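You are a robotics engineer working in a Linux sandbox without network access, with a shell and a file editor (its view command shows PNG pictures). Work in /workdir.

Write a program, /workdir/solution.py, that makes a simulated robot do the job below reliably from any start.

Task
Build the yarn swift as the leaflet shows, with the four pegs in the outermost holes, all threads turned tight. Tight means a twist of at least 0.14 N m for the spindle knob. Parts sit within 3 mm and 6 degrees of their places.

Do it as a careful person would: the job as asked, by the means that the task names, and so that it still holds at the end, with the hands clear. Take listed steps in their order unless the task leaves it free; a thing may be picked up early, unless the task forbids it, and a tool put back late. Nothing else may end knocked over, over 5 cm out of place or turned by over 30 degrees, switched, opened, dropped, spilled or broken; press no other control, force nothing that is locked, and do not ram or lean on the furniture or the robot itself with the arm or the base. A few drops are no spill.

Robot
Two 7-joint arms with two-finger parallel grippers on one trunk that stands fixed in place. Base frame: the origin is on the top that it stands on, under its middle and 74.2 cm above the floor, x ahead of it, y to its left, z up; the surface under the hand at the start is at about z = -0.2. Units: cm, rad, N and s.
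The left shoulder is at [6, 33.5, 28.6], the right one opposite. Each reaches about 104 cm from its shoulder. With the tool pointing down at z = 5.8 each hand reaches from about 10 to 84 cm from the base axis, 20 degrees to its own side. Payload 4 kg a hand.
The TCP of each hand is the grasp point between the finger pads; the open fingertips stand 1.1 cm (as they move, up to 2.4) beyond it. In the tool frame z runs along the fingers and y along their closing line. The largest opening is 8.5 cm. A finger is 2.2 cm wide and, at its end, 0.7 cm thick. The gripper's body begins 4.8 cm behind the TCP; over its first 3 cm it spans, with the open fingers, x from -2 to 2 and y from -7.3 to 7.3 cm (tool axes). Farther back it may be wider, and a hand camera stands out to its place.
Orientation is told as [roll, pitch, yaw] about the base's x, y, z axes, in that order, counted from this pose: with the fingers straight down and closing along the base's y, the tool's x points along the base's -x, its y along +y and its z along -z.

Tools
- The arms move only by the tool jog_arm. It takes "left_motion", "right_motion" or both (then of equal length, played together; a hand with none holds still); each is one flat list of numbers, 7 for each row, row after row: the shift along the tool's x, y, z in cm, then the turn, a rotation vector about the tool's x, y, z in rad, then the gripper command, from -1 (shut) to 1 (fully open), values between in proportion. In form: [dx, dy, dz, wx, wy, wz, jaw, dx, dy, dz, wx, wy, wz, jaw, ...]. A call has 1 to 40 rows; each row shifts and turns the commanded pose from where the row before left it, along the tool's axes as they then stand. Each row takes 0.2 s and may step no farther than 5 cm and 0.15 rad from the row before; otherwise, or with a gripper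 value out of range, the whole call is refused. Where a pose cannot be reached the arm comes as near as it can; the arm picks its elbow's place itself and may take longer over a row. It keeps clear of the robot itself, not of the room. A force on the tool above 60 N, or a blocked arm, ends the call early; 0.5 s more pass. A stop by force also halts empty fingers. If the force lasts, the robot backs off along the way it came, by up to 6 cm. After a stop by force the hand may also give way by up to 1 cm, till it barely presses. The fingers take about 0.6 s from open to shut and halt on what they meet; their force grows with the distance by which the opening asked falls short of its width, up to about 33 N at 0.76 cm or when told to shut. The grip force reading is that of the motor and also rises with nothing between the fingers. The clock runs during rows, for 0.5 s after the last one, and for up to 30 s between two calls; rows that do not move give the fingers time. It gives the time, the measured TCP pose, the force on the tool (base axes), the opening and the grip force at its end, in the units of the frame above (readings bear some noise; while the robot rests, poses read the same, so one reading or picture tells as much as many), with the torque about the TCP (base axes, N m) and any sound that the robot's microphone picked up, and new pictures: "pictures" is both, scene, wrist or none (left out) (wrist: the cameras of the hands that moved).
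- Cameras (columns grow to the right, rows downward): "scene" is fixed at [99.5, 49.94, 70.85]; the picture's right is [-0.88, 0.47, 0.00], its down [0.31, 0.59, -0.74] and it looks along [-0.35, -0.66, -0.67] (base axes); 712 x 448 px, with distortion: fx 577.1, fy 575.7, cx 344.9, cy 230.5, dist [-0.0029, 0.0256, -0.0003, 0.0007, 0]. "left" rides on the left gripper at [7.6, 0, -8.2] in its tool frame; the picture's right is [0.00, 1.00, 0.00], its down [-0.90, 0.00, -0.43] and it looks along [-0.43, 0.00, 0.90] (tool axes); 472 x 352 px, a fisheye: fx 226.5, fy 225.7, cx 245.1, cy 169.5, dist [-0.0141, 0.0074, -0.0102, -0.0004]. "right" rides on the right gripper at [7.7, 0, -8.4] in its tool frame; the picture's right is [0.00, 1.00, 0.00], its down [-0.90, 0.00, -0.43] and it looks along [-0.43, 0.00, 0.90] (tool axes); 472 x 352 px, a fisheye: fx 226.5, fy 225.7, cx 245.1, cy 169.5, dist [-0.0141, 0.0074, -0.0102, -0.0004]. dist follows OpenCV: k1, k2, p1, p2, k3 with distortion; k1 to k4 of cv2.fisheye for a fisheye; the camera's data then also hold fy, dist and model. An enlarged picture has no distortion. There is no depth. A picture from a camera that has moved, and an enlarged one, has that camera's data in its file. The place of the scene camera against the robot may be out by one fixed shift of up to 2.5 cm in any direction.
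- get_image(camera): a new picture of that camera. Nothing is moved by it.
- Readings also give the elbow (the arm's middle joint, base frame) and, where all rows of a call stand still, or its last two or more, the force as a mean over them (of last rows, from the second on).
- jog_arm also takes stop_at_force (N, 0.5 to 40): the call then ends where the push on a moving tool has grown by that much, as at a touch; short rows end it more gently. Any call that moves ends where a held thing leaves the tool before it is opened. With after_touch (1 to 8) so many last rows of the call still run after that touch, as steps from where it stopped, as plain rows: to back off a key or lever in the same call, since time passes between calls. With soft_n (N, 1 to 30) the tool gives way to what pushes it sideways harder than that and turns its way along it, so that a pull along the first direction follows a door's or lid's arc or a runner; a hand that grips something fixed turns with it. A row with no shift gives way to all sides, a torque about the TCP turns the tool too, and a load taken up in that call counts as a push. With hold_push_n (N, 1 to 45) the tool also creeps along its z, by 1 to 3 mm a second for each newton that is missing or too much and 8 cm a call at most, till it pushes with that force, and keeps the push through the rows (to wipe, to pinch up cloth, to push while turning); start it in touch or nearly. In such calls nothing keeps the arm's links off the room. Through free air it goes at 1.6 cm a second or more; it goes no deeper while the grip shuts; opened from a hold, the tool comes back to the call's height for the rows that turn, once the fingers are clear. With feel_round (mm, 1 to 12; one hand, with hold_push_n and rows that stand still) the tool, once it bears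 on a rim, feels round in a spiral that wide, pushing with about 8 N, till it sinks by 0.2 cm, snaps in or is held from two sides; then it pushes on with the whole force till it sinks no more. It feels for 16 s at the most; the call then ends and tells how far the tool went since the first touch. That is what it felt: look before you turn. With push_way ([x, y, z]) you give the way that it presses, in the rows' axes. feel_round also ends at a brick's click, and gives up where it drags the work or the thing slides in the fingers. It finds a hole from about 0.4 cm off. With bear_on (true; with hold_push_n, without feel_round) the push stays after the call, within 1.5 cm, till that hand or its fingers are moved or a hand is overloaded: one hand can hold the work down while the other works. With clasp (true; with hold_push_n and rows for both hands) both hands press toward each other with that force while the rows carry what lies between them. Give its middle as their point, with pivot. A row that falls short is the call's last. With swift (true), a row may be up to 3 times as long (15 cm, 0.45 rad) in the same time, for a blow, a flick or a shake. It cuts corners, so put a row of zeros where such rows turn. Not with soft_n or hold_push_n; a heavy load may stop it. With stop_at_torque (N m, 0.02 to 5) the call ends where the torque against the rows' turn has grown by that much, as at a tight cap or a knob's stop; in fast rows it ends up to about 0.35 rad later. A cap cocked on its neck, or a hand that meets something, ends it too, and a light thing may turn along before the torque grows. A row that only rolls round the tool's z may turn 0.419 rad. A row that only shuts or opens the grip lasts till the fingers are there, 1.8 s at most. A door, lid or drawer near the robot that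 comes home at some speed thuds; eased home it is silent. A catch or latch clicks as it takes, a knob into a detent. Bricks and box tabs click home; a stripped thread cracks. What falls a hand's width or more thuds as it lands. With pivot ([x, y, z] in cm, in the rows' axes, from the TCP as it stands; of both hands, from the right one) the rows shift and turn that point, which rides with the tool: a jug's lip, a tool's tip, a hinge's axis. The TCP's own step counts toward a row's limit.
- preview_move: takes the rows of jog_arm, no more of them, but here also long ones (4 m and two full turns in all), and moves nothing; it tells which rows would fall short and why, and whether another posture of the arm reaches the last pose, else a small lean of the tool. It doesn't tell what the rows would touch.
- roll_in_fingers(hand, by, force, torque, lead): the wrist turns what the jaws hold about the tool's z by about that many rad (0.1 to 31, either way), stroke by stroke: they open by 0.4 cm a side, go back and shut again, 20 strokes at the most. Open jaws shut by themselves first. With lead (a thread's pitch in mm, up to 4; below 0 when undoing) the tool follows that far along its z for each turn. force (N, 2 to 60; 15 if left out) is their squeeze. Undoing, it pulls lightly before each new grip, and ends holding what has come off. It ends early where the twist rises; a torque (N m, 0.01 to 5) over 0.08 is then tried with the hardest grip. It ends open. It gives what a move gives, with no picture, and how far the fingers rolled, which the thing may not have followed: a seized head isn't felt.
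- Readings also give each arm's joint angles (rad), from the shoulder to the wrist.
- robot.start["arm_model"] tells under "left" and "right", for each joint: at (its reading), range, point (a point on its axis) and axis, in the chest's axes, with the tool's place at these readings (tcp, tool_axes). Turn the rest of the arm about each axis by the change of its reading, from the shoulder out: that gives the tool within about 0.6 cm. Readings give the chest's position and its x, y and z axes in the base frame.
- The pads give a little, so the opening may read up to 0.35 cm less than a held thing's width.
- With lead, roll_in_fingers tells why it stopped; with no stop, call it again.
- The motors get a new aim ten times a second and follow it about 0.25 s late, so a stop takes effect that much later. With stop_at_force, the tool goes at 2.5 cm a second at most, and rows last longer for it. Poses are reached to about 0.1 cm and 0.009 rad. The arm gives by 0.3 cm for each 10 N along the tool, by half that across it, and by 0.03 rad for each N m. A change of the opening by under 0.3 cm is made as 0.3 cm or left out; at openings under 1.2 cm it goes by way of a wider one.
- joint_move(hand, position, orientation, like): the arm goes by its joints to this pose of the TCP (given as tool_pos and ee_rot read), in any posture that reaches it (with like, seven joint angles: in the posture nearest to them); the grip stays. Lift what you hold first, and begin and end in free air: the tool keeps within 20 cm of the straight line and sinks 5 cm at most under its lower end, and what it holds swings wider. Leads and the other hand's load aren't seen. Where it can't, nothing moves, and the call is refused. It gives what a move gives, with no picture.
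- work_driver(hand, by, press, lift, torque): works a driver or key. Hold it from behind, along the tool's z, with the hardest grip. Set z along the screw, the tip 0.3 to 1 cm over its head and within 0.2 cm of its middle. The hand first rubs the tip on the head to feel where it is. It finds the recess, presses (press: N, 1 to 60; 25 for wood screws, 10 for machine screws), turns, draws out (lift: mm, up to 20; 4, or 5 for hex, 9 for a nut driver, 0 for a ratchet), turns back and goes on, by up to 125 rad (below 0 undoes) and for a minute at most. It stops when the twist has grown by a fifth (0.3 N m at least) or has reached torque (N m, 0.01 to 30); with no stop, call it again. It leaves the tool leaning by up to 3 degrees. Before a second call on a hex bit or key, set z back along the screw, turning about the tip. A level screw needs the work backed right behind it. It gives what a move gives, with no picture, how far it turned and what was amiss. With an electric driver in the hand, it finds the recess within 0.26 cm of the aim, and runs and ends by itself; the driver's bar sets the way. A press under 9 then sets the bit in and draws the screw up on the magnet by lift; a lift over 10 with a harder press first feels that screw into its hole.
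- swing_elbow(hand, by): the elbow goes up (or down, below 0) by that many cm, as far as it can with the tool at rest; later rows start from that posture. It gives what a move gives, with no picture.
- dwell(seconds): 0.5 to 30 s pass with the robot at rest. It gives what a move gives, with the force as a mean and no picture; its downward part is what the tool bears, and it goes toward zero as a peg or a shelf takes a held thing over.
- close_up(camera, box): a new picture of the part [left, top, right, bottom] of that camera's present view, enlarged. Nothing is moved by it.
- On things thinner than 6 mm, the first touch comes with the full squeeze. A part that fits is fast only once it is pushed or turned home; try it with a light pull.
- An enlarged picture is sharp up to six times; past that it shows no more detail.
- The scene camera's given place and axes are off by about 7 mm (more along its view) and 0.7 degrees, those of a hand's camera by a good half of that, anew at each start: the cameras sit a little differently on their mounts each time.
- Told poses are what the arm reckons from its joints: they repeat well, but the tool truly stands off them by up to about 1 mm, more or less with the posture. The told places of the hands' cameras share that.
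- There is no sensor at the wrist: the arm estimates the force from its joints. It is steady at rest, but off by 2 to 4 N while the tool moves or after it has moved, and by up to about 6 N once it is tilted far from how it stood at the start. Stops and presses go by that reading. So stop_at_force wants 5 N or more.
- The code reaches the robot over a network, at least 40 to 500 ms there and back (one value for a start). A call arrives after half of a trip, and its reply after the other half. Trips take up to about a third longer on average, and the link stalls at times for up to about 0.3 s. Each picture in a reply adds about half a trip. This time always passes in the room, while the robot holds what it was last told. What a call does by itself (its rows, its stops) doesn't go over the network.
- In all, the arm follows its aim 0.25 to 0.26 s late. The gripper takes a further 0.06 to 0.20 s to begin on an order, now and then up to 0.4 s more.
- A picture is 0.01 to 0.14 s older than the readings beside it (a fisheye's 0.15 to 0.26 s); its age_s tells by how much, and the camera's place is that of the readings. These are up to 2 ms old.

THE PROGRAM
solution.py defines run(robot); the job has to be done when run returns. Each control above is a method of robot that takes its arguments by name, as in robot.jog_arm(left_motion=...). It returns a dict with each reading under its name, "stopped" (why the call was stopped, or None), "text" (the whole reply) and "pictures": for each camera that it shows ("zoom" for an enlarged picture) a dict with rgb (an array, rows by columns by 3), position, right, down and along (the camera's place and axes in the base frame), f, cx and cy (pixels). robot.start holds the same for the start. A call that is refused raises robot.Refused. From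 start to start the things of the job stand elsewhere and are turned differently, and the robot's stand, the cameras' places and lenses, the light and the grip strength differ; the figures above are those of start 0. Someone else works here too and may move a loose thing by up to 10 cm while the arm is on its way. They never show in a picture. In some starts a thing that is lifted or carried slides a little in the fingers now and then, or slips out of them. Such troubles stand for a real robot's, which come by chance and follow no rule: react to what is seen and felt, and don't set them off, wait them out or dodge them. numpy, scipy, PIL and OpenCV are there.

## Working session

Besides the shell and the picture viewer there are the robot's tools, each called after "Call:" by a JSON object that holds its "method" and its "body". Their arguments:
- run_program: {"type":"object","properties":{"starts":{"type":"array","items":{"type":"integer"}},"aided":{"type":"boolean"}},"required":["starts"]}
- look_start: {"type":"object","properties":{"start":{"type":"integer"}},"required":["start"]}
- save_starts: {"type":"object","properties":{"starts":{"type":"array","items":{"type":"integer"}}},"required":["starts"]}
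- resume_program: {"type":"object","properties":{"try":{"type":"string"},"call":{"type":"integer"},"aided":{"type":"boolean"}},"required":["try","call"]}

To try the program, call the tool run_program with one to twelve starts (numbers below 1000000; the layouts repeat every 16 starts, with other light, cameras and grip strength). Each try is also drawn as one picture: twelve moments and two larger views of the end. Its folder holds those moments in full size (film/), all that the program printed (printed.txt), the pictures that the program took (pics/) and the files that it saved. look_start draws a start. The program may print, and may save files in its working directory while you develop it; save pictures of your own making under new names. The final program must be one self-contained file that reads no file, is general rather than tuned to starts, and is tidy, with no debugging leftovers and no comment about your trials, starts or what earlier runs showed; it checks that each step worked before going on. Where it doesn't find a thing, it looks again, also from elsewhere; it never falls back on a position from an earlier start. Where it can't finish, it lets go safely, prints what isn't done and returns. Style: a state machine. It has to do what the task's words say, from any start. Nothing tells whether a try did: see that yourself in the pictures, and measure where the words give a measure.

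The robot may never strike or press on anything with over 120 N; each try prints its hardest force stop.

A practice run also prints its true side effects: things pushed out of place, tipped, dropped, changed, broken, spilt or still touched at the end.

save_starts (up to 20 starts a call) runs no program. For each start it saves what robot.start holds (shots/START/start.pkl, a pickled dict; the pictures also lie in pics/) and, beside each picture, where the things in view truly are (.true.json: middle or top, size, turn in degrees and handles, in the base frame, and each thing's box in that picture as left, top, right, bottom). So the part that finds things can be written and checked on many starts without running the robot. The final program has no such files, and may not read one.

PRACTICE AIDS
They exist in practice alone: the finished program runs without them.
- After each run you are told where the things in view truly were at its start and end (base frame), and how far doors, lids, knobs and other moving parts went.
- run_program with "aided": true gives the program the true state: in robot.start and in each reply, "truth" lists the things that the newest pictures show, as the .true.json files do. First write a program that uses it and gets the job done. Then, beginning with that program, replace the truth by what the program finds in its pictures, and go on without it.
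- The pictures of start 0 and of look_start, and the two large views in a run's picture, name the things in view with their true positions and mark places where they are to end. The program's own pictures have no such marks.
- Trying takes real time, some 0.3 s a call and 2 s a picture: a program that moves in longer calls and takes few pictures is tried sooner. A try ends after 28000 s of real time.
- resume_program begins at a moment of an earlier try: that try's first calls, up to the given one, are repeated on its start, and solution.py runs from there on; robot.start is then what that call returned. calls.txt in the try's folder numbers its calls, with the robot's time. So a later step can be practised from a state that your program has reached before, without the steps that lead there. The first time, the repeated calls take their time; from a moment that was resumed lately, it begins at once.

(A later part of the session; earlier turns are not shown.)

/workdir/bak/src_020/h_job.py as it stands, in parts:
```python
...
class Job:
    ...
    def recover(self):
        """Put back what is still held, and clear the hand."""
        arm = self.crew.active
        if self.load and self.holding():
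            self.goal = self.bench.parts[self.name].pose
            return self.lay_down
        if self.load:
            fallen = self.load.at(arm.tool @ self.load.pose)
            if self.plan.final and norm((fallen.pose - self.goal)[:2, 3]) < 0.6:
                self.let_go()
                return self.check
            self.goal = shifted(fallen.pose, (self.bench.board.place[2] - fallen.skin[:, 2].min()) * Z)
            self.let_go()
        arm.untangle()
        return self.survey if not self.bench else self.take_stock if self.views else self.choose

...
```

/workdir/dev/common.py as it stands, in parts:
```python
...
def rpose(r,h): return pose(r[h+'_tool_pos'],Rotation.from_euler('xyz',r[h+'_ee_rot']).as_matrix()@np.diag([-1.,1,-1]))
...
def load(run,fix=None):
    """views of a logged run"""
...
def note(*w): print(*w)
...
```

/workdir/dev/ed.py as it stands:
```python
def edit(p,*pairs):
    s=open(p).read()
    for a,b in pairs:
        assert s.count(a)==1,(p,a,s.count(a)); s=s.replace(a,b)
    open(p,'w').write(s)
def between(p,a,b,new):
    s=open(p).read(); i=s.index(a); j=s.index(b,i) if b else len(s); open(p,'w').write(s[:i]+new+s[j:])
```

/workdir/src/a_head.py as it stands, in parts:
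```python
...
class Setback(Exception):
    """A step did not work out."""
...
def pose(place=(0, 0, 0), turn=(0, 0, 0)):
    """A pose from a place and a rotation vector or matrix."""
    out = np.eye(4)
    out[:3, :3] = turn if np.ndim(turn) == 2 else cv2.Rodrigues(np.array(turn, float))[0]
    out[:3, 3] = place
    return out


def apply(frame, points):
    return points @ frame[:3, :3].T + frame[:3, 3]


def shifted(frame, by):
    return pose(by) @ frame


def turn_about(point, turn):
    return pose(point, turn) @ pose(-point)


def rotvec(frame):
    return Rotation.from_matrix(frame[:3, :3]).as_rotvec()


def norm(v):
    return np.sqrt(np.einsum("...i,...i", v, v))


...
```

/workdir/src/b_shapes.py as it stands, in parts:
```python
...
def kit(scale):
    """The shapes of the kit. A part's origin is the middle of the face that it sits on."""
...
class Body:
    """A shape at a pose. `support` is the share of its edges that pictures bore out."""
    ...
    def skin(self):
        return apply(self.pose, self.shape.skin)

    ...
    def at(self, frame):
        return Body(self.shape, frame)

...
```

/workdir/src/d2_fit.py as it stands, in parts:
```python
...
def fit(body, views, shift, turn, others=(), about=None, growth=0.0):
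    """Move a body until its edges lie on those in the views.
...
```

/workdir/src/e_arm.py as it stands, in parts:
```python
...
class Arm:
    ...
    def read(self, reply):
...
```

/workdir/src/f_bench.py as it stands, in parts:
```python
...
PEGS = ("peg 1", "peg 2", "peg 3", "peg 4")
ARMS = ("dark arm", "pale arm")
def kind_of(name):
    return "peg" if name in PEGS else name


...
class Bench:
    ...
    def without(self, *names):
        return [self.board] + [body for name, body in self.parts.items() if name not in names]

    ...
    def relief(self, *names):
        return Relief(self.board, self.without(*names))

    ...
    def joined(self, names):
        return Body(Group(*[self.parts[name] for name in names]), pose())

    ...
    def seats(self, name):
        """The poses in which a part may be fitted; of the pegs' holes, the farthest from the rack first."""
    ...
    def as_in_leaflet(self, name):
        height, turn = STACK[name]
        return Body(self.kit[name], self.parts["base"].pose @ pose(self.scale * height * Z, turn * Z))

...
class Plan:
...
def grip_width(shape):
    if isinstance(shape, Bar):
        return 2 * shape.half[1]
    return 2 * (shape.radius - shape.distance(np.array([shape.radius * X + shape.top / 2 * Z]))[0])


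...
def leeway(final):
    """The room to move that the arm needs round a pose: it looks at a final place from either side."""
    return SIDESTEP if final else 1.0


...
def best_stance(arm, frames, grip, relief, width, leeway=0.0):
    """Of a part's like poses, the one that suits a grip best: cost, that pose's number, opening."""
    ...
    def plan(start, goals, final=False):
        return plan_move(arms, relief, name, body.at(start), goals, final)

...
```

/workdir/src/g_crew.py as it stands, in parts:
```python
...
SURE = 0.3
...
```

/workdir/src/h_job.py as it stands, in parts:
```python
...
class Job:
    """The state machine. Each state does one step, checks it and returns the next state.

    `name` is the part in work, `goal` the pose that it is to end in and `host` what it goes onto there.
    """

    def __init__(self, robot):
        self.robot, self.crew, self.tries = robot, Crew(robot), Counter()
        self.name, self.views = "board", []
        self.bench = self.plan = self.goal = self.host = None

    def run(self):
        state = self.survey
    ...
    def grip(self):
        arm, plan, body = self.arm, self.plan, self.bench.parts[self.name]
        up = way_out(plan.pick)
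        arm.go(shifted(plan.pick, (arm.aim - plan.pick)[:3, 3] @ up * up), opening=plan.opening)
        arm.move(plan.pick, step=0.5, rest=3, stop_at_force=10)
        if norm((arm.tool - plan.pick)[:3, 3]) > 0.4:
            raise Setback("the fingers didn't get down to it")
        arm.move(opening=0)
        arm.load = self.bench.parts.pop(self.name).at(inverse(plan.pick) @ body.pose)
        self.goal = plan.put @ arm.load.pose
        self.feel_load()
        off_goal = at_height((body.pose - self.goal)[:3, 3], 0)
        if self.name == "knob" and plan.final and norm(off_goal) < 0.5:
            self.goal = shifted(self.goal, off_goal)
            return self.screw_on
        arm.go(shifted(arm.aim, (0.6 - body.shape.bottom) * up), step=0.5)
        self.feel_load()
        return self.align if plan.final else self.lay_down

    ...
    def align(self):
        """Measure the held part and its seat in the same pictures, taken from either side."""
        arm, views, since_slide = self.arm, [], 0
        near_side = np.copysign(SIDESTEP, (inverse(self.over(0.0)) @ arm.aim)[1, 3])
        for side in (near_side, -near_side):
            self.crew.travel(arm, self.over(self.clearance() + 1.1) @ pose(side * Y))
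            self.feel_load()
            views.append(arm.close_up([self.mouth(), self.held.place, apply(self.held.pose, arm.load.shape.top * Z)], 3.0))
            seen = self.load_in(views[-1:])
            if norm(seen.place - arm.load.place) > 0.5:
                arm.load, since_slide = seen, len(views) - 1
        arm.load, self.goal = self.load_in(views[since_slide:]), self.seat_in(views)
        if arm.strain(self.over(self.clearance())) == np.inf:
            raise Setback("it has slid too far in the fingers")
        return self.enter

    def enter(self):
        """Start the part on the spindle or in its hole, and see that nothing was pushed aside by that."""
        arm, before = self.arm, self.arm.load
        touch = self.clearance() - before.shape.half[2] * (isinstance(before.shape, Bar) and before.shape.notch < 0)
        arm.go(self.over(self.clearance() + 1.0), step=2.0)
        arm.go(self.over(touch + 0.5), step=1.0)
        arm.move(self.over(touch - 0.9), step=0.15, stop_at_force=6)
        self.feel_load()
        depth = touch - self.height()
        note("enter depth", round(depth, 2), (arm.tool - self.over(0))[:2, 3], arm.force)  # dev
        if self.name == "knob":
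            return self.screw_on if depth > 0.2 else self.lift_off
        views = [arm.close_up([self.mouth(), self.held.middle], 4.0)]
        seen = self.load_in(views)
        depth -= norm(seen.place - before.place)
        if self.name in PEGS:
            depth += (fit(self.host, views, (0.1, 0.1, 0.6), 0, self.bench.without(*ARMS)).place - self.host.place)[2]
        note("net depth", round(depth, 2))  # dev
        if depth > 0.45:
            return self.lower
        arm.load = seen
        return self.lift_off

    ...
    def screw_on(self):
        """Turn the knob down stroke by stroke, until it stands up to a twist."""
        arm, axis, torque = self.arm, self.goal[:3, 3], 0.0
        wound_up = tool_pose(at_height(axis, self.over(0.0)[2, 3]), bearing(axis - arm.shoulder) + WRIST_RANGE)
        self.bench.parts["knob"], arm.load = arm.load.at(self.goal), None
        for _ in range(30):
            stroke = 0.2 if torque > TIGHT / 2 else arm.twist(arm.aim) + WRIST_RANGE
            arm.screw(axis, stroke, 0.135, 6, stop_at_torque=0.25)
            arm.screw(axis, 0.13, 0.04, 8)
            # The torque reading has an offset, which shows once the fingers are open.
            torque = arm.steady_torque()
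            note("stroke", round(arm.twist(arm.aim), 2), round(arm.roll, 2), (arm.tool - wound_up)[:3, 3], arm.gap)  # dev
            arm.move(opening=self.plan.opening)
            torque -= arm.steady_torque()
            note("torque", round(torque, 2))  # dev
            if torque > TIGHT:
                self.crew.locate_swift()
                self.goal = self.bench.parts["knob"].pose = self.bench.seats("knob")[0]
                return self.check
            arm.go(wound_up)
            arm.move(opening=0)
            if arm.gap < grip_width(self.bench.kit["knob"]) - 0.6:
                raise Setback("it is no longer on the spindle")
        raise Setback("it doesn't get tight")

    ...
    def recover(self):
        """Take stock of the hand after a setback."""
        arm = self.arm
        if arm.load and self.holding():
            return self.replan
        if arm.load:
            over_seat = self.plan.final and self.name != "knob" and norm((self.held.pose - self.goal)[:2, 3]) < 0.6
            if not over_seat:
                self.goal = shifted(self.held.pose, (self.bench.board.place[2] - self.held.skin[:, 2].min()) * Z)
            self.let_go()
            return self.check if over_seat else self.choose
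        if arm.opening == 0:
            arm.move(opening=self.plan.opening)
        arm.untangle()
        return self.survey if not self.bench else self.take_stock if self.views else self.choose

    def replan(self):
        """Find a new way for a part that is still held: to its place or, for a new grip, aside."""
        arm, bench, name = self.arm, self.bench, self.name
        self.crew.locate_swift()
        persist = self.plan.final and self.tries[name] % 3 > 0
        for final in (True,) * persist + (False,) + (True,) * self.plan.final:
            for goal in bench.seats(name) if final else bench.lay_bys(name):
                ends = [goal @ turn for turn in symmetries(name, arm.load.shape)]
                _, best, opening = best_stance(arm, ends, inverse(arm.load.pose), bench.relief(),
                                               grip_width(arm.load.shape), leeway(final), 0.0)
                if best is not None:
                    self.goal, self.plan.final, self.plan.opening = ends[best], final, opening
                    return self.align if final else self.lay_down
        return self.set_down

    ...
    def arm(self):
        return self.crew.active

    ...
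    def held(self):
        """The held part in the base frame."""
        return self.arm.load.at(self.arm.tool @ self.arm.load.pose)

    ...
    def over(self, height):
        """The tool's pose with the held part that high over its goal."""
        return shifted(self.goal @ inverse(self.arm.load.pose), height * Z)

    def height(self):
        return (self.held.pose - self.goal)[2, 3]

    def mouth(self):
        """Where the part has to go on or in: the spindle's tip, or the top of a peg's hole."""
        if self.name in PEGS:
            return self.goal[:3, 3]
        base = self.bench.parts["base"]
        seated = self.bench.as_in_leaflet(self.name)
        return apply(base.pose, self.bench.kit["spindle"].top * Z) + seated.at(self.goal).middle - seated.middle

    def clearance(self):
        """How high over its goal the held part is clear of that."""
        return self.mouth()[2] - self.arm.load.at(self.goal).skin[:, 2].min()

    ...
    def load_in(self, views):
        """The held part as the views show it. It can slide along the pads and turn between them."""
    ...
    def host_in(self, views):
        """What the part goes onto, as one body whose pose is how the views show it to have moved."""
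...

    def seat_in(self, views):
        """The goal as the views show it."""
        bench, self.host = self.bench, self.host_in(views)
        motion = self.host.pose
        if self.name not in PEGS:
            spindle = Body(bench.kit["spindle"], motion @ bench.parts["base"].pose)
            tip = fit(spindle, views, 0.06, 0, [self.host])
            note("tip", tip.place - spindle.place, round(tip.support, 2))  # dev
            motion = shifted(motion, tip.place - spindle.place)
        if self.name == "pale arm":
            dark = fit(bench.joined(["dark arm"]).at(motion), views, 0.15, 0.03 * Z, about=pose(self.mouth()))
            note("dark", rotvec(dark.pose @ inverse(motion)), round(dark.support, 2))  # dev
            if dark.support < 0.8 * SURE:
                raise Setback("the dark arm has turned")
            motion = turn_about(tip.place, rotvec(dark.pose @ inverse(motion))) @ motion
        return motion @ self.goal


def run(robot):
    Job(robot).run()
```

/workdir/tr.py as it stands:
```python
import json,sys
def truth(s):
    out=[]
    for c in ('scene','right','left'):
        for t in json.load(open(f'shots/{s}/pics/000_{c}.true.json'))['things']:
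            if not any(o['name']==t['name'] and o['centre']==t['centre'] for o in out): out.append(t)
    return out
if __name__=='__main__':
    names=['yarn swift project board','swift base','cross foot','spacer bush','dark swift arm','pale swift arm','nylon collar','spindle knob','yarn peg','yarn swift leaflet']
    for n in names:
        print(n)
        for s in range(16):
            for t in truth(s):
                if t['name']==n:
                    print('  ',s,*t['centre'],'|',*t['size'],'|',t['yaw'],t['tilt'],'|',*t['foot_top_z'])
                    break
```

```bash
cd /workdir && cat dev/tail.py dev/snap.py dev/common.py build.sh; cat dev/mock.py
```

```text
# ---- dev only
import pickle as _pk, time as _tm, traceback as _tb
np.set_printoptions(precision=3, suppress=True, linewidth=200)
class _Logged:
    def __init__(s, robot):
        s._r = robot; s.start = robot.start; s.Refused = robot.Refused; s.log = []; s.tag=''
    def __getstate__(s): return {}
    def __setstate__(s, d): pass
    def __getattr__(s, name):
        if name.startswith('_'): raise AttributeError(name)
        f = getattr(s._r, name)
        def call(**kw):
            r = f(**kw); s.log.append((name, kw, r, s.tag)); return r
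        return call
def snapshot(j):
    b=j.bench; p=j.plan
    return b and dict(name=j.name,board=b.board.pose,scale=b.scale,parts={n:x.pose.copy() for n,x in b.parts.items()},fitted=list(b.fitted),active=j.crew.active.side,
        arms={a.side:{k:getattr(a,k) for k in('fix','aim','tool','gap','opening','roll','joints')} for a in j.crew.arms},
        plan=p and dict(vars(p),arm=p.arm.side),load=j.load and j.load.pose,goal=j.goal,put=j.put)
_S = {}
_run = run
def run(robot):
    L = _Logged(robot); t = _tm.time()
    try: _run(L)
    finally:
        _pk.dump(_S, open('snap.pkl', 'wb'))
        _pk.dump((L.start, L.log), open('log.pkl', 'wb'))
        print('real', round(_tm.time() - t), 'cpu', round(_tm.process_time()), 'calls', len(L.log), 'from', round(t) % 10000)
"""python3 dev/snap.py RUN...: replays a logged run with its own solution.py and saves the job's state before each step"""
import sys,pickle,os,glob,numpy as np
class Replay:
    class Refused(Exception): pass
    def __init__(s,start,log,i=0): s.start,s.all,s.log=start,log,log[:i]
    def __getattr__(s,name):
        def call(**kw):
            e=s.all[len(s.log)]; assert e[0]==name,(len(s.log),e[0],name); s.log.append(e); return e[2]
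        return call
def snapshot(j):
    b=j.bench; p=j.plan
    return b and dict(name=j.name,board=b.board.pose,scale=b.scale,parts={n:x.pose.copy() for n,x in b.parts.items()},fitted=list(b.fitted),active=j.crew.active.side,
        arms={a.side:{k:getattr(a,k) for k in('fix','aim','tool','gap','opening','roll','joints')} for a in j.crew.arms},
        plan=p and dict(vars(p),arm=p.arm.side),load=j.load and j.load.pose,goal=j.goal,put=j.put)
if __name__=='__main__':
  for run in sys.argv[1:]:
    d='/workdir/runs/'+run; g={'__name__':'__main__'}; exec(open(d+'/solution.py').read(),g); R=Replay(*pickle.load(open(d+'/log.pkl','rb'))); S={}
    g['note']=lambda *w:isinstance(w[0],str) and w[0]=='==' and S.update({w[1]:(w[2],snapshot(j))})
    j=g['Job'](R); j.run(); pickle.dump(S,open(d+'/snap.pkl','wb'))
import glob,pickle,sys,time,json
import numpy as np
sys.path.insert(0,'/workdir')
np.set_printoptions(precision=3,suppress=True,linewidth=170)
for f in sorted(glob.glob('/workdir/src/*.py')):
    exec(compile(open(f).read(),f,'exec'),globals())
from mont import mont
from tr import truth
from PIL import Image
def rpose(r,h): return pose(r[h+'_tool_pos'],Rotation.from_euler('xyz',r[h+'_ee_rot']).as_matrix()@np.diag([-1.,1,-1]))
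def u8(x): return np.clip(x,0,255).astype(np.uint8)
def things(t): return t['things'] if isinstance(t,dict) else t
def load(run,fix=None):
    """views of a logged run"""
    start,log=pickle.load(open(glob.glob(f'/workdir/runs/{run}')[0]+'/log.pkl','rb'))
    out=[];last=start;tr=start.get('truth')
    for i,(name,kw,r,tag) in enumerate([('start',{},start,'start')]+log):
        if 'left_tool_pos' in r: last=r
        tr=r.get('truth',tr)
        for k,p in r.get('pictures',{}).items():
            h=kw['camera'] if k=='zoom' else k
            if h=='scene': continue
            v=View(p,fix[h] if fix else np.eye(4),rpose(last,h),last[h+'_finger_gap']); v.side=h; v.tag=tag; v.truth=tr and things(tr); v.call=i
            out.append(v)
    return out
def tboard(T):
    b=[t for t in T if 'project' in t['name']][0]; z=[t for t in T if t['name']=='swift base'][0]['foot_top_z'][0]
    return pose(at_height(b['centre'],z),Z*np.radians(b['yaw'])),b['size'][0]/82
def draw(v,bodies,others=(),k=1,crop=None):
    im=cv2.resize(u8(v.rgb),None,fx=k,fy=k,interpolation=cv2.INTER_CUBIC); allp=[]
    for b in bodies:
        p,_=edges_in_sight(b,v,[o for o in list(others)+list(bodies) if o is not b])
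        for q in v.project(p)[0]:
            q=((q+.5)*k-.5).round().astype(int); allp.append(q); im[max(q[1]-1,0):q[1]+1,max(q[0]-1,0):q[0]+1]=(0,255,0)
    if crop and allp:
        c=np.clip(np.mean(allp,0).astype(int),crop//2,np.array(im.shape[1::-1])-crop//2); im=im[c[1]-crop//2:c[1]+crop//2,c[0]-crop//2:c[0]+crop//2]
    return im
NAMES={'swift base':'base','cross foot':'cross foot','spacer bush':'bush','dark swift arm':'dark arm','pale swift arm':'pale arm','nylon collar':'collar','spindle knob':'knob','yarn peg':'peg'}
def tbody(t,K):
    sh=K[NAMES[t['name']]]; return Body(sh,pose(np.array(t['centre'])-sh.middle*(4.6 if 'base' in t['name'] else 1),Z*np.radians(t['yaw'])))
def calibrated(run,st):
    V=load(run); B,s=tboard(truth(st)); K=kit(s); fix={}
    for h in('left','right'): fix[h],z=calibrate([v for v in V if v.side==h and v.tag=='survey'],Body(K['board'],B))
    return load(run,fix),B,s
def note(*w): print(*w)
def surveyed(run):
    fix,B,s=pickle.load(open('/workdir/dev/cal.pkl','rb'))[run]
    return load(run,fix),B,s
def mosaic(V,frame,hx,hy,step=.1):
    pts=grid(frame,hx,hy,step); acc=0;w=1e-9
    for v in V:
        im,ok=v.from_above(pts); k=(ok*v.merit(pts)**6)[...,None]; acc=acc+k*im; w=w+k
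    return u8(acc/w)[::-1]
def ran(run):
    fix,B,s=pickle.load(open(glob.glob(f'/workdir/runs/{run}')[0]+'/cal.pkl','rb'))
    return load(run,fix),B,s
def calls(run,a=0,b=None):
    start,log=pickle.load(open(glob.glob(f'/workdir/runs/{run}')[0]+'/log.pkl','rb'))
    for i,(n,kw,r,tag) in list(enumerate(log,1))[a:b]:
        if 'time_s' not in r or n in('close_up','get_image'): continue
        h=kw.get('hand') or ('left' if 'left_motion' in kw else 'right' if 'right_motion' in kw else h)
        print(i,n[:4],h[0],len(kw.get(h+'_motion',[]))//7,r['time_s'],r[h+'_tool_pos'],r[h+'_finger_gap'],r[h+'_force'],np.round(r[h+'_joint angles'],1),(r['stopped'] or '')[:50],tag if isinstance(tag,str) else '')
def rlog(run): return pickle.load(open(glob.glob(f'/workdir/runs/{run}')[0]+'/log.pkl','rb'))[1]
def tdict(r): return {NAMES[t['name']]:t for t in things(r.get('truth') or []) if t['name'] in NAMES}
sys.path.insert(0,'/workdir/dev')
from snap import Replay
@lru_cache(1)
def _log(run): d='/workdir/runs/'+run; return pickle.load(open(d+'/log.pkl','rb')),pickle.load(open(d+'/snap.pkl','rb'))
def steps(run,word): return [i for i,(t,_) in _log(run)[1].items() if t.startswith(word)]
def job_at(run,i):
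    """the job as it was before the step that began at call i, and that step's views"""
    (start,log),S=_log(run); tag,s=S[i]; j=Job(Replay(start,log,i)); b=j.bench=j.crew.bench=Bench(Body(kit(s['scale'])['board'],s['board']),s['scale'])
    b.parts={n:Body(b.kit[kind_of(n)],p) for n,p in s['parts'].items()}; b.fitted=list(s['fitted']); A={a.side:a for a in j.crew.arms}
    for h in A: vars(A[h]).update(s['arms'][h])
    j.crew.active=A[s['active']]; j.name,j.goal,j.put=s['name'],s['goal'],s['put']
    if s['plan']: j.plan=Plan(**dict(s['plan'],arm=A[s['plan']['arm']])); j.arm=j.plan.arm
    if s['load'] is not None: j.load=Body(b.kit[kind_of(j.name)],s['load'])
    V=[]; end=min([k for k in S if k>i]+[len(log)]); last=start
    for k,(n,kw,r,_) in enumerate(log[:end]):
        if 'left_tool_pos' in r: last=r
        if k>=i and n in('close_up','get_image'):
            h=kw['camera']; v=View(list(r['pictures'].values())[0],A[h].fix,rpose(last,h),last[h+'_finger_gap']); v.truth=things(r.get('truth') or []); v.side=h; V.append(v)
    return j,V
def sheet(ims,cols,size=None,f='/workdir/v/a.png'):
    ims=[cv2.resize(i,(size,size),interpolation=cv2.INTER_AREA) for i in ims] if size else list(ims); ims+=[ims[0]*0]*(-len(ims)%cols)
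    Image.fromarray(np.vstack([np.hstack(ims[i:i+cols]) for i in range(0,len(ims),cols)])).save(f)
def changes(run,a=0,b=None,tol=.5):
    last={}
    for i,(n,kw,r,tag) in list(enumerate(rlog(run),1))[:b]:
        out=[]
        for t in things(r.get('truth') or []):
            k=t['name']; 
            if 'peg' in k: continue
            v=np.r_[t['centre'],t['yaw']/10,t['tilt']/10] if 'yaw' in t else np.array(t['centre'])
            if k not in last or norm(v-last[k])>tol:
                if k in last: out.append(f"{k} {t['centre']} y{t.get('yaw')} t{t.get('tilt')}")
                last[k]=v
        if out and i>=a: print(i,tag,r.get('time_s'),*out)
#!/bin/bash
# build.sh            final file
# build.sh dev [x.py] with logging (and an experiment that replaces run)
cd /workdir
cat src/*.py > solution.py
if [ "$1" = dev ]; then shift; cat "$@" dev/tail.py >> solution.py; else sed -i '/# dev$/d' solution.py; fi
python3 -m py_compile solution.py && wc -l solution.py
"""Crude local stand-in for the robot: python3 dev/mock.py LAYOUT [slip chance] [seed]; runs /workdir/solution.py in /tmp/mock"""
exec(open('/workdir/dev/common.py').read())
import os,runpy
COL={'base':(205,130,100),'cross foot':(205,135,105),'bush':(120,95,85),'dark arm':(120,95,82),'pale arm':(245,220,160),'collar':(240,240,238),'knob':(225,205,120),'peg':(160,95,55),'board':(215,180,110)}
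def boxq(lo,hi):
    out=[]
    for ax in range(3):
        u,v=(ax+1)%3,(ax+2)%3
        U=np.linspace(lo[u],hi[u],int((hi[u]-lo[u])/1.3)+2); W=np.linspace(lo[v],hi[v],int((hi[v]-lo[v])/1.3)+2)
        for side,c in((-1,lo[ax]),(1,hi[ax])):
            for i in range(len(U)-1):
                for j in range(len(W)-1):
                    q=np.zeros((4,3)); q[:,ax]=c; q[:,u]=U[[i,i+1,i+1,i]]; q[:,v]=W[[j,j,j+1,j+1]]; out.append((q[::side],1,0))
    return out
@lru_cache(None)
def mesh(sh):
    out=[]; A=compass(np.linspace(0,2*np.pi,33))
    if isinstance(sh,Turned):
        for a,b in sh.walls():
            if a[0]==b[0]==0: continue
            P=np.linspace(a,b,int(norm(b-a)/1.)+2)
            for p,q in zip(P,P[1:]): out+=[(np.array([p[0]*A[i]+p[1]*Z,p[0]*A[i+1]+p[1]*Z,q[0]*A[i+1]+q[1]*Z,q[0]*A[i]+q[1]*Z]),.3 if q[1]<p[1] else 1,0) for i in range(32)]
    elif isinstance(sh,Bar):
        x,y,z=sh.half; out=boxq((-x,-y,0),(-sh.lap,y,2*z))+boxq((sh.lap,-y,0),(x,y,2*z))+[(q,.85 if sh.notch>0 else 1,0) for q,_,_ in boxq((-sh.lap,-y,z*(sh.notch<0)),(sh.lap,y,z+z*(sh.notch<0)))]
        for p,r in sh.holes:
            c=p*X+Z*(z if not p and sh.notch>0 else 2*z); out+=[(np.array([c,c+r*A[i],c+r*A[i+2],c+r*A[i+4]]),.2,.9) for i in range(0,32,4)]
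    else: out=boxq(sh.middle-sh.half,sh.middle+sh.half)
    return [np.array(c) for c in zip(*out)]
class Mock:
    class Refused(Exception): pass
    def __init__(s,st,slip,seed):
        s.rng=np.random.default_rng(seed); s.slip=slip
        s.start=pickle.load(open(f'/workdir/shots/{st}/start.pkl','rb')); s.T=truth(st); s.B,s.s=tboard(s.T); s.K=kit(s.s)
        s.b=b=Bench(Body(s.K['board'],s.B),s.s); s.P=b.parts
        for t in s.T:
            if t['name'] in NAMES and 'peg' not in t['name']:
                n=NAMES[t['name']]; body=tbody(t,b.kit)
                if t['tilt']>5: body=body.at(pose(t['centre'],pose(turn=s.B[:3,0]*np.radians(t['tilt']))[:3,:3]@(body.pose[:3,:3] if 'foot' in n else s.B[:3,:3]))@pose(-body.shape.middle))
                else: body=body.at(pose(at_height(t['centre'],s.B[2,3]),Z*np.radians(t['yaw'])))
                s.P[n]=body
        for n,f in zip(PEGS,b.rack_places()): s.P[n]=Body(b.kit['peg'],f)
        s.A={h:Arm(s,h) for h in('left','right')}; s.held={}; s.t=0; s.turned=0; s.cam={h:dict(s.start['pictures'][h]) for h in s.A}
        n=s.rng.normal(size=(500,1000)); s.tex=1+.25*blur(n,2)+.4*blur(n,8)
        s.start=dict(s.start,pictures={h:s.pic(h) for h in s.A},truth=s.T); s.last=None; s.mz=0
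    def pic(s,h,box=None):
        a=s.A[h]; C=a.tool@a.mount; p=dict(s.cam[h]); H,W=352,472
        if box:
            d=(np.array([box[0]+box[2],box[1]+box[3]])/2-(p['cx'],p['cy']))/p['f']; C=C@pose(turn=(-d[1],d[0],0)); H=W
            f=236/np.tan((box[2]-box[0])/2/p['f']); p=dict(f=f,cx=236,cy=236)
        p.update(position=C[:3,3],right=C[:3,0],down=C[:3,1],along=C[:3,2],rgb=np.zeros((H,W,3),np.uint8))
        if not box: p['dist']=[0,0,0,0]
        v=View(p,np.eye(4),a.tool,a.gap); d=(np.dstack(np.meshgrid(np.arange(W),np.arange(H)))-v.centre)/v.focal
        r=norm(d)+1e-9; ray=np.dstack([d,np.ones((H,W)) if box else r/np.tan(r)]); L=inverse(s.B)@C; ray=ray@L[:3,:3].T
        hit=L[:3,3]+ray*(L[2,3]/np.maximum(-ray[...,2],1e-3))[...,None]; e=(np.abs(hit[...,:2])-s.s*np.array([41,16.5])).max(-1)
        im=cv2.remap(s.tex,(hit[...,:2]*10+(500,250)).clip(-9,2000).astype(np.float32),None,1)[...,None]*np.array([95,115,130.])
        im[e>-.4]=COL['board']; im[e>0]=(150,125,90); im=u8(im); Q=[]
        for n,b in list(s.P.items())+[('board',s.b.board.solids()[1])]:
            for so in b.solids():
                q,k,bias=mesh(so.shape); q=apply(so.pose,q); N=unit(np.cross(q[:,2]-q[:,0],q[:,3]-q[:,1])); to=C[:3,3]-q.mean(1)
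                ok=(np.sum(N*to,1)>0)&(unit(-to)@C[:3,2]>.45); col=np.array((190,190,195) if so.shape is s.b.kit['spindle'] else COL[kind_of(n)])*(k*(.62+.38*N[:,2]+.08*N[:,0]))[:,None]
                Q+=zip((bias-norm(to))[ok],(v.project(q[ok])[0]*16).astype(np.int32),col[ok].tolist())
        for so in finger_bodies(a.gap+.05):
            q=apply(a.tool@so.pose,mesh.__wrapped__(so.shape)[0]); to=C[:3,3]-q.mean(1); ok=unit(-to)@C[:3,2]>.3
            Q+=zip(-norm(to)[ok],(v.project(q[ok])[0]*16).astype(np.int32),[(40,40,40)]*len(q))
        for _,q,c in sorted(Q,key=lambda x:x[0]): cv2.fillConvexPoly(im,q,c,cv2.LINE_8,4)
        p['rgb']=u8(blur(im,.8)+s.rng.normal(size=im.shape)*2); return p
    def reply(s,stopped=None):
        r={'stopped':stopped,'text':stopped or '','time_s':s.t,'pictures':{}}
        for h,a in s.A.items():
            r.update({h+'_tool_pos':a.tool[:3,3].copy(),h+'_ee_rot':Rotation.from_matrix(a.tool[:3,:3]@np.diag([-1,1,-1])).as_euler('xyz'),h+'_finger_gap':a.gap,h+'_force':np.zeros(3),h+'_moment':s.mz*Z,h+'_joint angles':[0,.5,0,0,0,0,-a.sign*a.roll]})
        return r
    def joint_move(s,hand,position,orientation,like):
        a=s.A[hand]; a.tool=pose(position,Rotation.from_euler('xyz',orientation).as_matrix()@np.diag([-1,1,-1])); a.roll=a.twist(a.tool); s.say('joint move roll',a.roll); return s.reply()
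    def get_image(s,camera): return {'pictures':{camera:s.pic(camera)}}
    def close_up(s,camera,box):
        assert 0<=box[0]<box[2]<=472 and 0<=box[1]<box[3]<=352
        return {'pictures':{'zoom':s.pic(camera,box)}}
    def dwell(s,seconds): assert .5<=seconds<=30; s.t+=seconds; return s.reply()
    def say(s,*w):
        if w!=s.last: print('  MOCK',round(s.t),*w)
        s.last=w
    def release(s,h):
        n,_=s.held.pop(h); b=s.P[n]; s.mz=0
        if n in STACK and norm((b.place-s.P['base'].place)[:2])<.25:
            seat=s.b.seats(n)[0]; s.P[n]=b.at(pose(seat[:3,3]+Z*(n=='knob')*.9*(1-s.turned/44),b.pose[:3,:3] if n=='dark arm' else seat[:3,:3])); return
        if n in PEGS and tilt(b.pose)<.1 and any(norm(b.place-f[:3,3])<1.3 for f in s.b.seats(n)+s.b.rack_places()):
            s.P[n]=b.at(min(s.b.seats(n)+s.b.rack_places(),key=lambda f:norm(b.place-f[:3,3]))); return
        fall=b.skin[:,2].min()-s.B[2,3]; roll=round(tilt(b.pose)/(np.pi/2))*np.pi/2; yaw=bearing(b.pose[:3,2])+np.pi/2 if roll else bearing(b.pose[:3,0])
        if n in PEGS and not roll or fall>2 and n in('bush','knob'): roll=np.pi/2*(1 if n in PEGS else s.rng.integers(3)); yaw=s.rng.uniform(0,7)
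        r=resting(b.shape,(pose(turn=yaw*Z)@pose(turn=roll*X))[:3,:3])
        for k in range(999):
            s.P[n]=r.at(shifted(r.pose,at_height(b.middle+s.rng.normal(size=3)*k*.1,s.B[2,3])))
            if s.b.relief(n).lift(s.P[n].skin,2. if fall>1 else .2,0)<.1: break
        s.say('laid',n,round(fall,1),round(roll,1))
    def jog_arm(s,stop_at_force=None,stop_at_torque=None,hold_push_n=None,**kw):
        h='left' if 'left_motion' in kw else 'right'; a=s.A[h]; rows=np.reshape(kw[h+'_motion'],(-1,7)); s.t+=.7
        assert 1<=len(rows)<=40 and norm(rows[:,:3]).max()<=5 and abs(rows[:,6]).max()<=1
        assert all(norm(r[3:6])<=(.15 if r[3] or r[4] else .419) for r in rows)
        for r in rows:
            s.t+=.2; old=a.tool; a.tool=a.tool@pose(r[:3],r[3:6]); a.roll+=wrap(a.twist(a.tool)-a.roll); want=(r[6]+1)*4.25
            if abs(a.roll)>2.9: s.say('WRIST STOP',h)
            if norm(apply(a.tool,-31*Z)-a.shoulder)>73.5: s.say('OUT OF REACH',h)
            if h in s.held and want>a.gap: s.release(h)
            if h not in s.held:
                for n,b in s.P.items():
                    if n!='base' and want<grip_width(b.shape)<=a.gap and b.distance(apply(a.tool,np.array([[0,.5,1.8],[-.7,.5,2.2],[.7,.5,2.2]]))).min()<.1: s.held[h]=n,inverse(a.tool)@b.pose; want=grip_width(b.shape)
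                a.gap=want
            n=s.held.get(h,[None])[0]; hand=apply(a.tool,np.vstack(hand_skin(round(a.gap,1)))); hit=None
            if n: s.P[n]=s.P[n].at(a.tool@s.held[h][1])
            on=n=='knob' and norm((s.P[n].place-s.P['base'].place)[:2])<.25
            for m,b in list(s.P.items())+[('board',s.b.board)]:
                if m!=n and distance_to([b],hand,.1).min()<-.1: hit='hand',m
                if n and m!=n and not(n in PEGS and m=='board' and tilt(s.P[n].pose)<.1) and min(distance_to([b],s.P[n].skin,.1).min(),distance_to([s.P[n]],b.skin,.1).min())<-.13: hit=n,m
            if on and s.P[n].place[2]<s.B[2,3]+8*s.s+.9*(1-s.turned/44)-.15: hit=n,'thread'
            if on and abs(r[5])>.005 and hold_push_n:
                s.turned+=r[5]; a.tool=shifted(a.tool,Z*(s.B[2,3]+8*s.s+.9*max(0,1-s.turned/44)-s.P[n].place[2]))
                if s.turned>44:
                    s.turned=44; s.mz=.45
                    if stop_at_torque: return s.reply('torque')
            if hit and stop_at_force and r[:3]@a.tool[2,:3]<0:
                a.tool=old
                if n: s.P[n]=s.P[n].at(a.tool@s.held[h][1])
                s.say('touch',*hit); return s.reply('force')
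            if hit: s.say('COLLISION',*hit)
            if n and not on and norm(r[:3])>.5 and s.rng.random()<s.slip: s.say('SLIP',n); s.release(h); a.gap=0.; return s.reply('the held thing left the tool')
        return s.reply()
if __name__=='__main__':
    a=sys.argv[1:]+['0','0']; m=Mock(int(a[0]),float(a[1]),int(a[2])); d=f'/tmp/mock{a[0]}'; os.makedirs(d,exist_ok=True); os.chdir(d); open('notes.txt','w')
    runpy.run_path('/workdir/solution.py')['run'](m)
    print(a[0],'t',round(m.t),'off:',{n:round(float(e),2) for n in list(STACK)+list(PEGS) for e in [min(norm(m.P[n].place-f[:3,3]) for f in m.b.seats(n))] if e>.2})
```

```bash
cd /workdir && cat > /tmp/e1.py <<'EOF'
exec(open('/workdir/dev/ed.py').read())
edit('src/h_job.py',
('''    `name` is the part in work, `goal` the pose that it is to end in and `host` what it goes onto there.
''','''    `name` is the part in work and `goal` the pose that it is to end in. `drift` is the motion
    from there to where the hand's camera sees that pose.
'''),
('''        self.bench = self.plan = self.goal = self.host = None
''','''        self.bench = self.plan = self.goal = self.drift = None
'''),
('''        self.goal = plan.put @ arm.load.pose
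''','''        self.goal, self.drift = plan.put @ arm.load.pose, pose()
'''),
('''            self.goal = shifted(self.goal, off_goal)
''','''            self.drift = pose(off_goal)
'''),
('''        arm.load, self.goal = self.load_in(views[since_slide:]), self.seat_in(views)
''','''        arm.load, self.drift = self.load_in(views[since_slide:]), self.drift_in(views)
'''),
('''            depth += (fit(self.host, views, (0.1, 0.1, 0.6), 0, self.bench.without(*ARMS)).place - self.host.place)[2]
''','''            host = self.bench.host(self.name, self.goal).at(self.drift)
            depth += (fit(host, views, (0.1, 0.1, 0.6), 0, self.bench.without(*ARMS)).place - host.place)[2]
'''),
('''self.arm, self.goal[:3, 3], 0.0''','''self.arm, self.mouth(), 0.0'''),
('''                self.goal = self.bench.parts["knob"].pose = self.bench.seats("knob")[0]
''','''                self.goal = self.bench.parts["knob"].pose = self.bench.seats("knob")[0]
'''),
('''        persist = self.plan.final and self.tries[name] % 3 > 0
''','''        persist = self.plan.final and (name in PEGS or self.tries[name] % 3 > 0)
'''),
('''                _, best, opening = best_stance(arm, ends, inverse(arm.load.pose), bench.relief(),
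                                               grip_width(arm.load.shape), leeway(final), 0.0)
                if best is not None:
                    self.goal, self.plan.final, self.plan.opening = ends[best], final, opening
''','''                _, best, opening = best_stance(arm, [shifted(end, 0.25 * Z) for end in ends], inverse(arm.load.pose),
                                               bench.relief(), grip_width(arm.load.shape), leeway(final))
                if best is not None:
                    self.goal, self.drift, self.plan.final, self.plan.opening = ends[best], pose(), final, opening
'''),
('''        return shifted(self.goal @ inverse(self.arm.load.pose), height * Z)
''','''        return shifted(self.drift @ self.goal @ inverse(self.arm.load.pose), height * Z)
'''),
('''        return (self.held.pose - self.goal)[2, 3]
''','''        return (self.arm.tool - self.over(0.0))[2, 3]
'''),
('''        if self.name in PEGS:
            return self.goal[:3, 3]
        base = self.bench.parts["base"]
        seated = self.bench.as_in_leaflet(self.name)
        return apply(base.pose, self.bench.kit["spindle"].top * Z) + seated.at(self.goal).middle - seated.middle
''','''        tip = apply(self.bench.parts["base"].pose, self.bench.kit["spindle"].top * Z)
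        return apply(self.drift, self.goal[:3, 3] if self.name in PEGS else tip)
'''),
('''self.arm.load.at(self.goal).skin[:, 2].min()''','''self.arm.load.at(self.drift @ self.goal).skin[:, 2].min()'''),
)
between('src/h_job.py','    def seat_in(self, views):','def run(robot):','''    def drift_in(self, views):
        """How far the views show the goal to be from where it was thought to be."""
        bench, host = self.bench, self.host_in(views)
        if self.name in PEGS:
            return host.pose
        spindle = Body(bench.kit["spindle"], host.pose @ bench.parts["base"].pose)
        axis = fit(spindle, views, 0.06, 0, [host]).place
        note("tip", axis - spindle.place)  # dev
        drift = shifted(host.pose, axis - spindle.place)
        if self.name != "pale arm":
            return drift
        dark = fit(bench.joined(["dark arm"]).at(drift), views, 0.15, 0.03 * Z, about=pose(axis))
        note("dark", rotvec(dark.pose @ inverse(drift)), round(dark.support, 2))  # dev
        if dark.support < 0.8 * SURE:
            raise Setback("the dark arm has turned")
        return turn_about(axis, rotvec(dark.pose @ inverse(drift))) @ drift


''')
for f in('dev/tail.py','dev/snap.py'):
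    edit(f,("load=j.load and j.load.pose,goal=j.goal,put=j.put)","load=j.arm.load and j.arm.load.pose,goal=j.goal,drift=j.drift)"))
edit('dev/common.py',
("j.name,j.goal,j.put=s['name'],s['goal'],s['put']","j.name,j.goal,j.drift=s['name'],s['goal'],s.get('drift',pose())"),
("; j.arm=j.plan.arm",""),
("j.load=Body(b.kit[kind_of(j.name)],s['load'])","j.arm.load=Body(b.kit[kind_of(j.name)],s['load']); b.parts.pop(j.name,None)"),
("rpose(last,h),last[h+'_finger_gap']); v.truth=things","rpose(last,h),last[h+'_finger_gap'],A[h].load); v.truth=things"))
EOF
python3 /tmp/e1.py; cat dev/ed.py; tail -28 src/h_job.py; cat dev/t15.py dev/t23.py
```

```text
def edit(p,*pairs):
    s=open(p).read()
    for a,b in pairs:
        assert s.count(a)==1,(p,a,s.count(a)); s=s.replace(a,b)
    open(p,'w').write(s)
def between(p,a,b,new):
    s=open(p).read(); i=s.index(a); j=s.index(b,i) if b else len(s); open(p,'w').write(s[:i]+new+s[j:])
        others = [body for body in self.bench.without() if body not in host.shape.bodies]
        for doubt in (0.5, 0.15):
            host = fit(host, views, (doubt, doubt, 0.2), doubt / 15 * Z, others, host.pose @ about)
        note("host", apply(host.pose, about[:3, 3]) - about[:3, 3], rotvec(host.pose), round(host.support, 2))  # dev
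        if host.support < 0.7 * SURE:
            raise Setback("its seat isn't where it was")
        return host

    def drift_in(self, views):
        """How far the views show the goal to be from where it was thought to be."""
        bench, host = self.bench, self.host_in(views)
        if self.name in PEGS:
            return host.pose
        spindle = Body(bench.kit["spindle"], host.pose @ bench.parts["base"].pose)
        axis = fit(spindle, views, 0.06, 0, [host]).place
        note("tip", axis - spindle.place)  # dev
        drift = shifted(host.pose, axis - spindle.place)
        if self.name != "pale arm":
            return drift
        dark = fit(bench.joined(["dark arm"]).at(drift), views, 0.15, 0.03 * Z, about=pose(axis))
        note("dark", rotvec(dark.pose @ inverse(drift)), round(dark.support, 2))  # dev
        if dark.support < 0.8 * SURE:
            raise Setback("the dark arm has turned")
        return turn_about(axis, rotvec(dark.pose @ inverse(drift))) @ drift


def run(robot):
    Job(robot).run()
exec(open('dev/common.py').read())
class Fake: pass
for st in map(int,sys.argv[1:]):
    r=Fake(); r.start=pickle.load(open(f'shots/{st}/start.pkl','rb'))
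    arms=Arm(r,'left'),Arm(r,'right')
    T=truth(st); B,s=tboard(T); b=Bench(Body(kit(s)['board'],B),s)
    for t in T:
        if t['name'] in NAMES and 'peg' not in t['name']:
            n=NAMES[t['name']]; body=tbody(t,b.kit)
            if n=='base': body=body.at(pose(at_height(t['centre'],B[2,3]),Z*np.radians(t['yaw'])))
            elif t['tilt']>5:
                R=pose(turn=B[:3,0]*np.radians(t['tilt']))[:3,:3]@(body.pose[:3,:3] if 'foot' in n else B[:3,:3])
                body=body.at(pose(t['centre'],R)@pose(-body.shape.middle))
            b.parts[n]=body
    for n,f in zip(PEGS,b.rack_places()): b.parts[n]=Body(b.kit['peg'],f)
    out=[];t0=time.time()
    for due in list(STACK)+list(PEGS):
        for k in range(6):
            n=(b.in_the_way(due)+[due])[0]
            try: p=plan_for(arms,b,n,n==due)
            except Setback as e: out.append(str(e)); b.parts[n]=b.parts[n].at(b.seats(n)[0]); break
            p.grip=inverse(b.parts[n].pose)@p.pick; p.goal=p.put@inverse(p.grip)
            lean=np.arctan2(p.grip[2,0],abs(p.grip[2,2]))
            if p.cost>1.5 or not p.final: out.append(f"{n.split()[-1] if 'arm' not in n else n[:4]}{'' if p.final else '*'+str(apply(inverse(B),p.goal[:3,3])[:2].round())}:{p.arm.side[0]} l{lean:.2f}{' MIS%.2f'%p.grip[2,1] if abs(p.grip[2,1])>.01 else ''} c{p.cost:.1f} t{p.arm.twist(b.parts[n].pose@p.grip):.1f}>{p.arm.twist(p.goal@p.grip):.1f}")
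            b.parts[n]=b.parts[n].at(p.goal)
            if p.final: break
        b.fitted.append(n)
    print(st,round(time.time()-t0),' | '.join(out))
"""replay a step on logged replies: python3 dev/t23.py 'check' runs..."""
exec(open('dev/common.py').read())
for run in sys.argv[2:]:
  for i in steps(run,sys.argv[1]):
    j,V=job_at(run,i); N=[]
    def note(*w): N.append(' '.join(map(str,w)))
    try: out=getattr(j,sys.argv[1].split()[0])().__name__
    except Exception as e: out=repr(e)[:60]
    print(run[4:],i,j.name,'|'.join(N),'->',out)
```

```bash
cd /workdir && cat > /tmp/e1.py <<'EOF'
exec(open('/workdir/dev/ed.py').read())
edit('src/h_job.py',
('''self.plan.final and self.name != "knob" and norm(''','''self.plan.final and norm('''),
('''            return self.check if over_seat else self.choose
''','''            return self.check if over_seat and self.name != "knob" else self.choose
'''))
EOF
python3 /tmp/e1.py; ./build.sh dev; export OMP_NUM_THREADS=1 OPENBLAS_NUM_THREADS=1; nproc; (python3 dev/t15.py 0 1 2 3 4 5 6 7 > /tmp/a.txt 2>&1 & python3 dev/t15.py 8 9 10 11 12 13 14 15 > /tmp/b.txt 2>&1; wait); cat /tmp/a.txt /tmp/b.txt
```

```text
1714 solution.py
1
0 11 dark*[ -4. -10.]:r l0.15 c1.3 t1.4>-0.2 | foot*[-19.  -4.]:r l0.18 MIS-0.34 c1.4 t-1.4>0.0 | foot:r l0.15 c1.6 t-0.2>-0.6 | pale:r l0.15 c2.7 t1.7>0.3
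1 6 knob*[-5.  2.]:r l0.55 c2.2 t-0.4>-1.0
2 6 dark*[ -6. -12.]:r l0.35 c2.2 t0.9>-0.6 | foot:r l0.35 c2.1 t1.6>-1.0 | bush:r l0.55 c1.5 t0.1>0.6 | collar*[-12.   2.]:l l0.00 c1.4 t-0.0>-0.4
3 3 foot:l l0.55 c2.7 t-1.2>0.2 | knob*[-8.  2.]:r l0.00 c0.0 t0.0>-0.1
4 5 collar*[-6. -3.]:l l0.15 c1.7 t-0.1>0.0 | knob*[-6.  3.]:r l0.00 c0.0 t-0.0>-0.1
5 2 foot:l l0.55 c2.4 t-1.2>0.3 | knob*[-9.  2.]:r l0.15 c1.1 t0.0>-0.1
6 3 collar:r l0.15 c2.5 t0.0>0.0 | knob*[-4.  4.]:r l0.00 c0.3 t0.1>-0.0
7 10 foot*[-27. -12.]:r l0.19 MIS0.22 c1.5 t1.5>0.9 | knob*[-4. -4.]:r l0.00 c0.0 t-0.1>-0.1 | dark:r l0.15 c2.5 t1.7>-1.5
8 11 foot*[-25. -10.]:r l0.54 MIS0.34 c4.7 t1.4>-1.2 | foot:r l0.15 c3.4 t-1.0>-0.8 | pale:l l0.15 c1.8 t-1.0>1.3 | collar:r l0.15 c3.1 t0.1>0.1 | knob*[-3.  2.]:r l0.00 c0.0 t-0.1>-0.0
9 4 foot:r l0.55 c2.2 t-1.4>-0.1 | collar*[-5. -6.]:r l0.00 c1.4 t-0.1>0.0
10 4 dark:l l-0.30 c4.1 t2.3>-0.4 | collar:r l0.15 c1.8 t-0.0>0.0 | knob*[-3.  3.]:r l0.00 c0.0 t-0.1>0.0
11 4 dark*[ -2. -11.]:r l0.15 c2.3 t1.2>-0.4 | collar:r l0.15 c1.7 t-0.1>-0.1
12 9 dark*[-27.  -6.]:l l0.35 c1.0 t-1.2>-0.0 | foot*[-7. -8.]:r l0.35 MIS0.36 c2.8 t1.3>-0.6 | foot:l l0.15 c2.3 t0.7>0.2 | collar:l l0.00 c1.9 t-0.1>-0.1
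13 5 bush:l l0.55 c3.4 t0.8>-1.0 | collar*[-4. -4.]:l l0.00 c1.8 t-0.0>0.0 | knob*[-3.  2.]:r l0.00 c0.0 t-0.1>-0.1
14 2 
15 1 foot:r l0.35 c1.8 t1.7>-0.9
```

```bash
cd /workdir && export OMP_NUM_THREADS=1 OPENBLAS_NUM_THREADS=1; (python3 dev/mock.py 12 > /tmp/a.txt 2>&1 & python3 dev/mock.py 13 0.004 1 > /tmp/b.txt 2>&1; wait); grep -hv touch /tmp/a.txt /tmp/b.txt
```

```text
  MOCK 1 WRIST STOP left
  MOCK 127 laid dark arm -0.1 0.0
  MOCK 165 laid cross foot -0.1 0.0
The swift is built.
real 128 cpu 128 calls 467 from 1582
12 t 783 off: {}
  MOCK 1 WRIST STOP left
  MOCK 11 joint move roll 0.06830267584461458
  MOCK 123 SLIP cross foot
  MOCK 123 laid cross foot 10.3 0.0
cross foot: the held thing left the tool
  MOCK 254 laid collar 0.1 0.0
  MOCK 403 laid knob -0.1 0.0
  MOCK 801 SLIP peg 4
  MOCK 801 laid peg 4 7.4 1.6
peg 4: the held thing left the tool
peg 4: the peg 4 can't be gripped where it is
  MOCK 860 SLIP peg 4
  MOCK 860 laid peg 4 8.2 1.6
peg 4: the held thing left the tool
peg 4: the peg 4 can't be gripped where it is
peg 4: the peg 4 can't be gripped where it is
peg 4: the peg 4 can't be gripped where it is
peg 4: the peg 4 can't be gripped where it is
peg 4: the peg 4 can't be gripped where it is
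peg 4: the peg 4 can't be gripped where it is
peg 4: the peg 4 can't be gripped where it is
peg 4: the peg 4 can't be gripped where it is
peg 4: the peg 4 can't be gripped where it is
Not done: peg 4
real 265 cpu 264 calls 613 from 1582
13 t 972 off: {'peg 4': 18.55}
```

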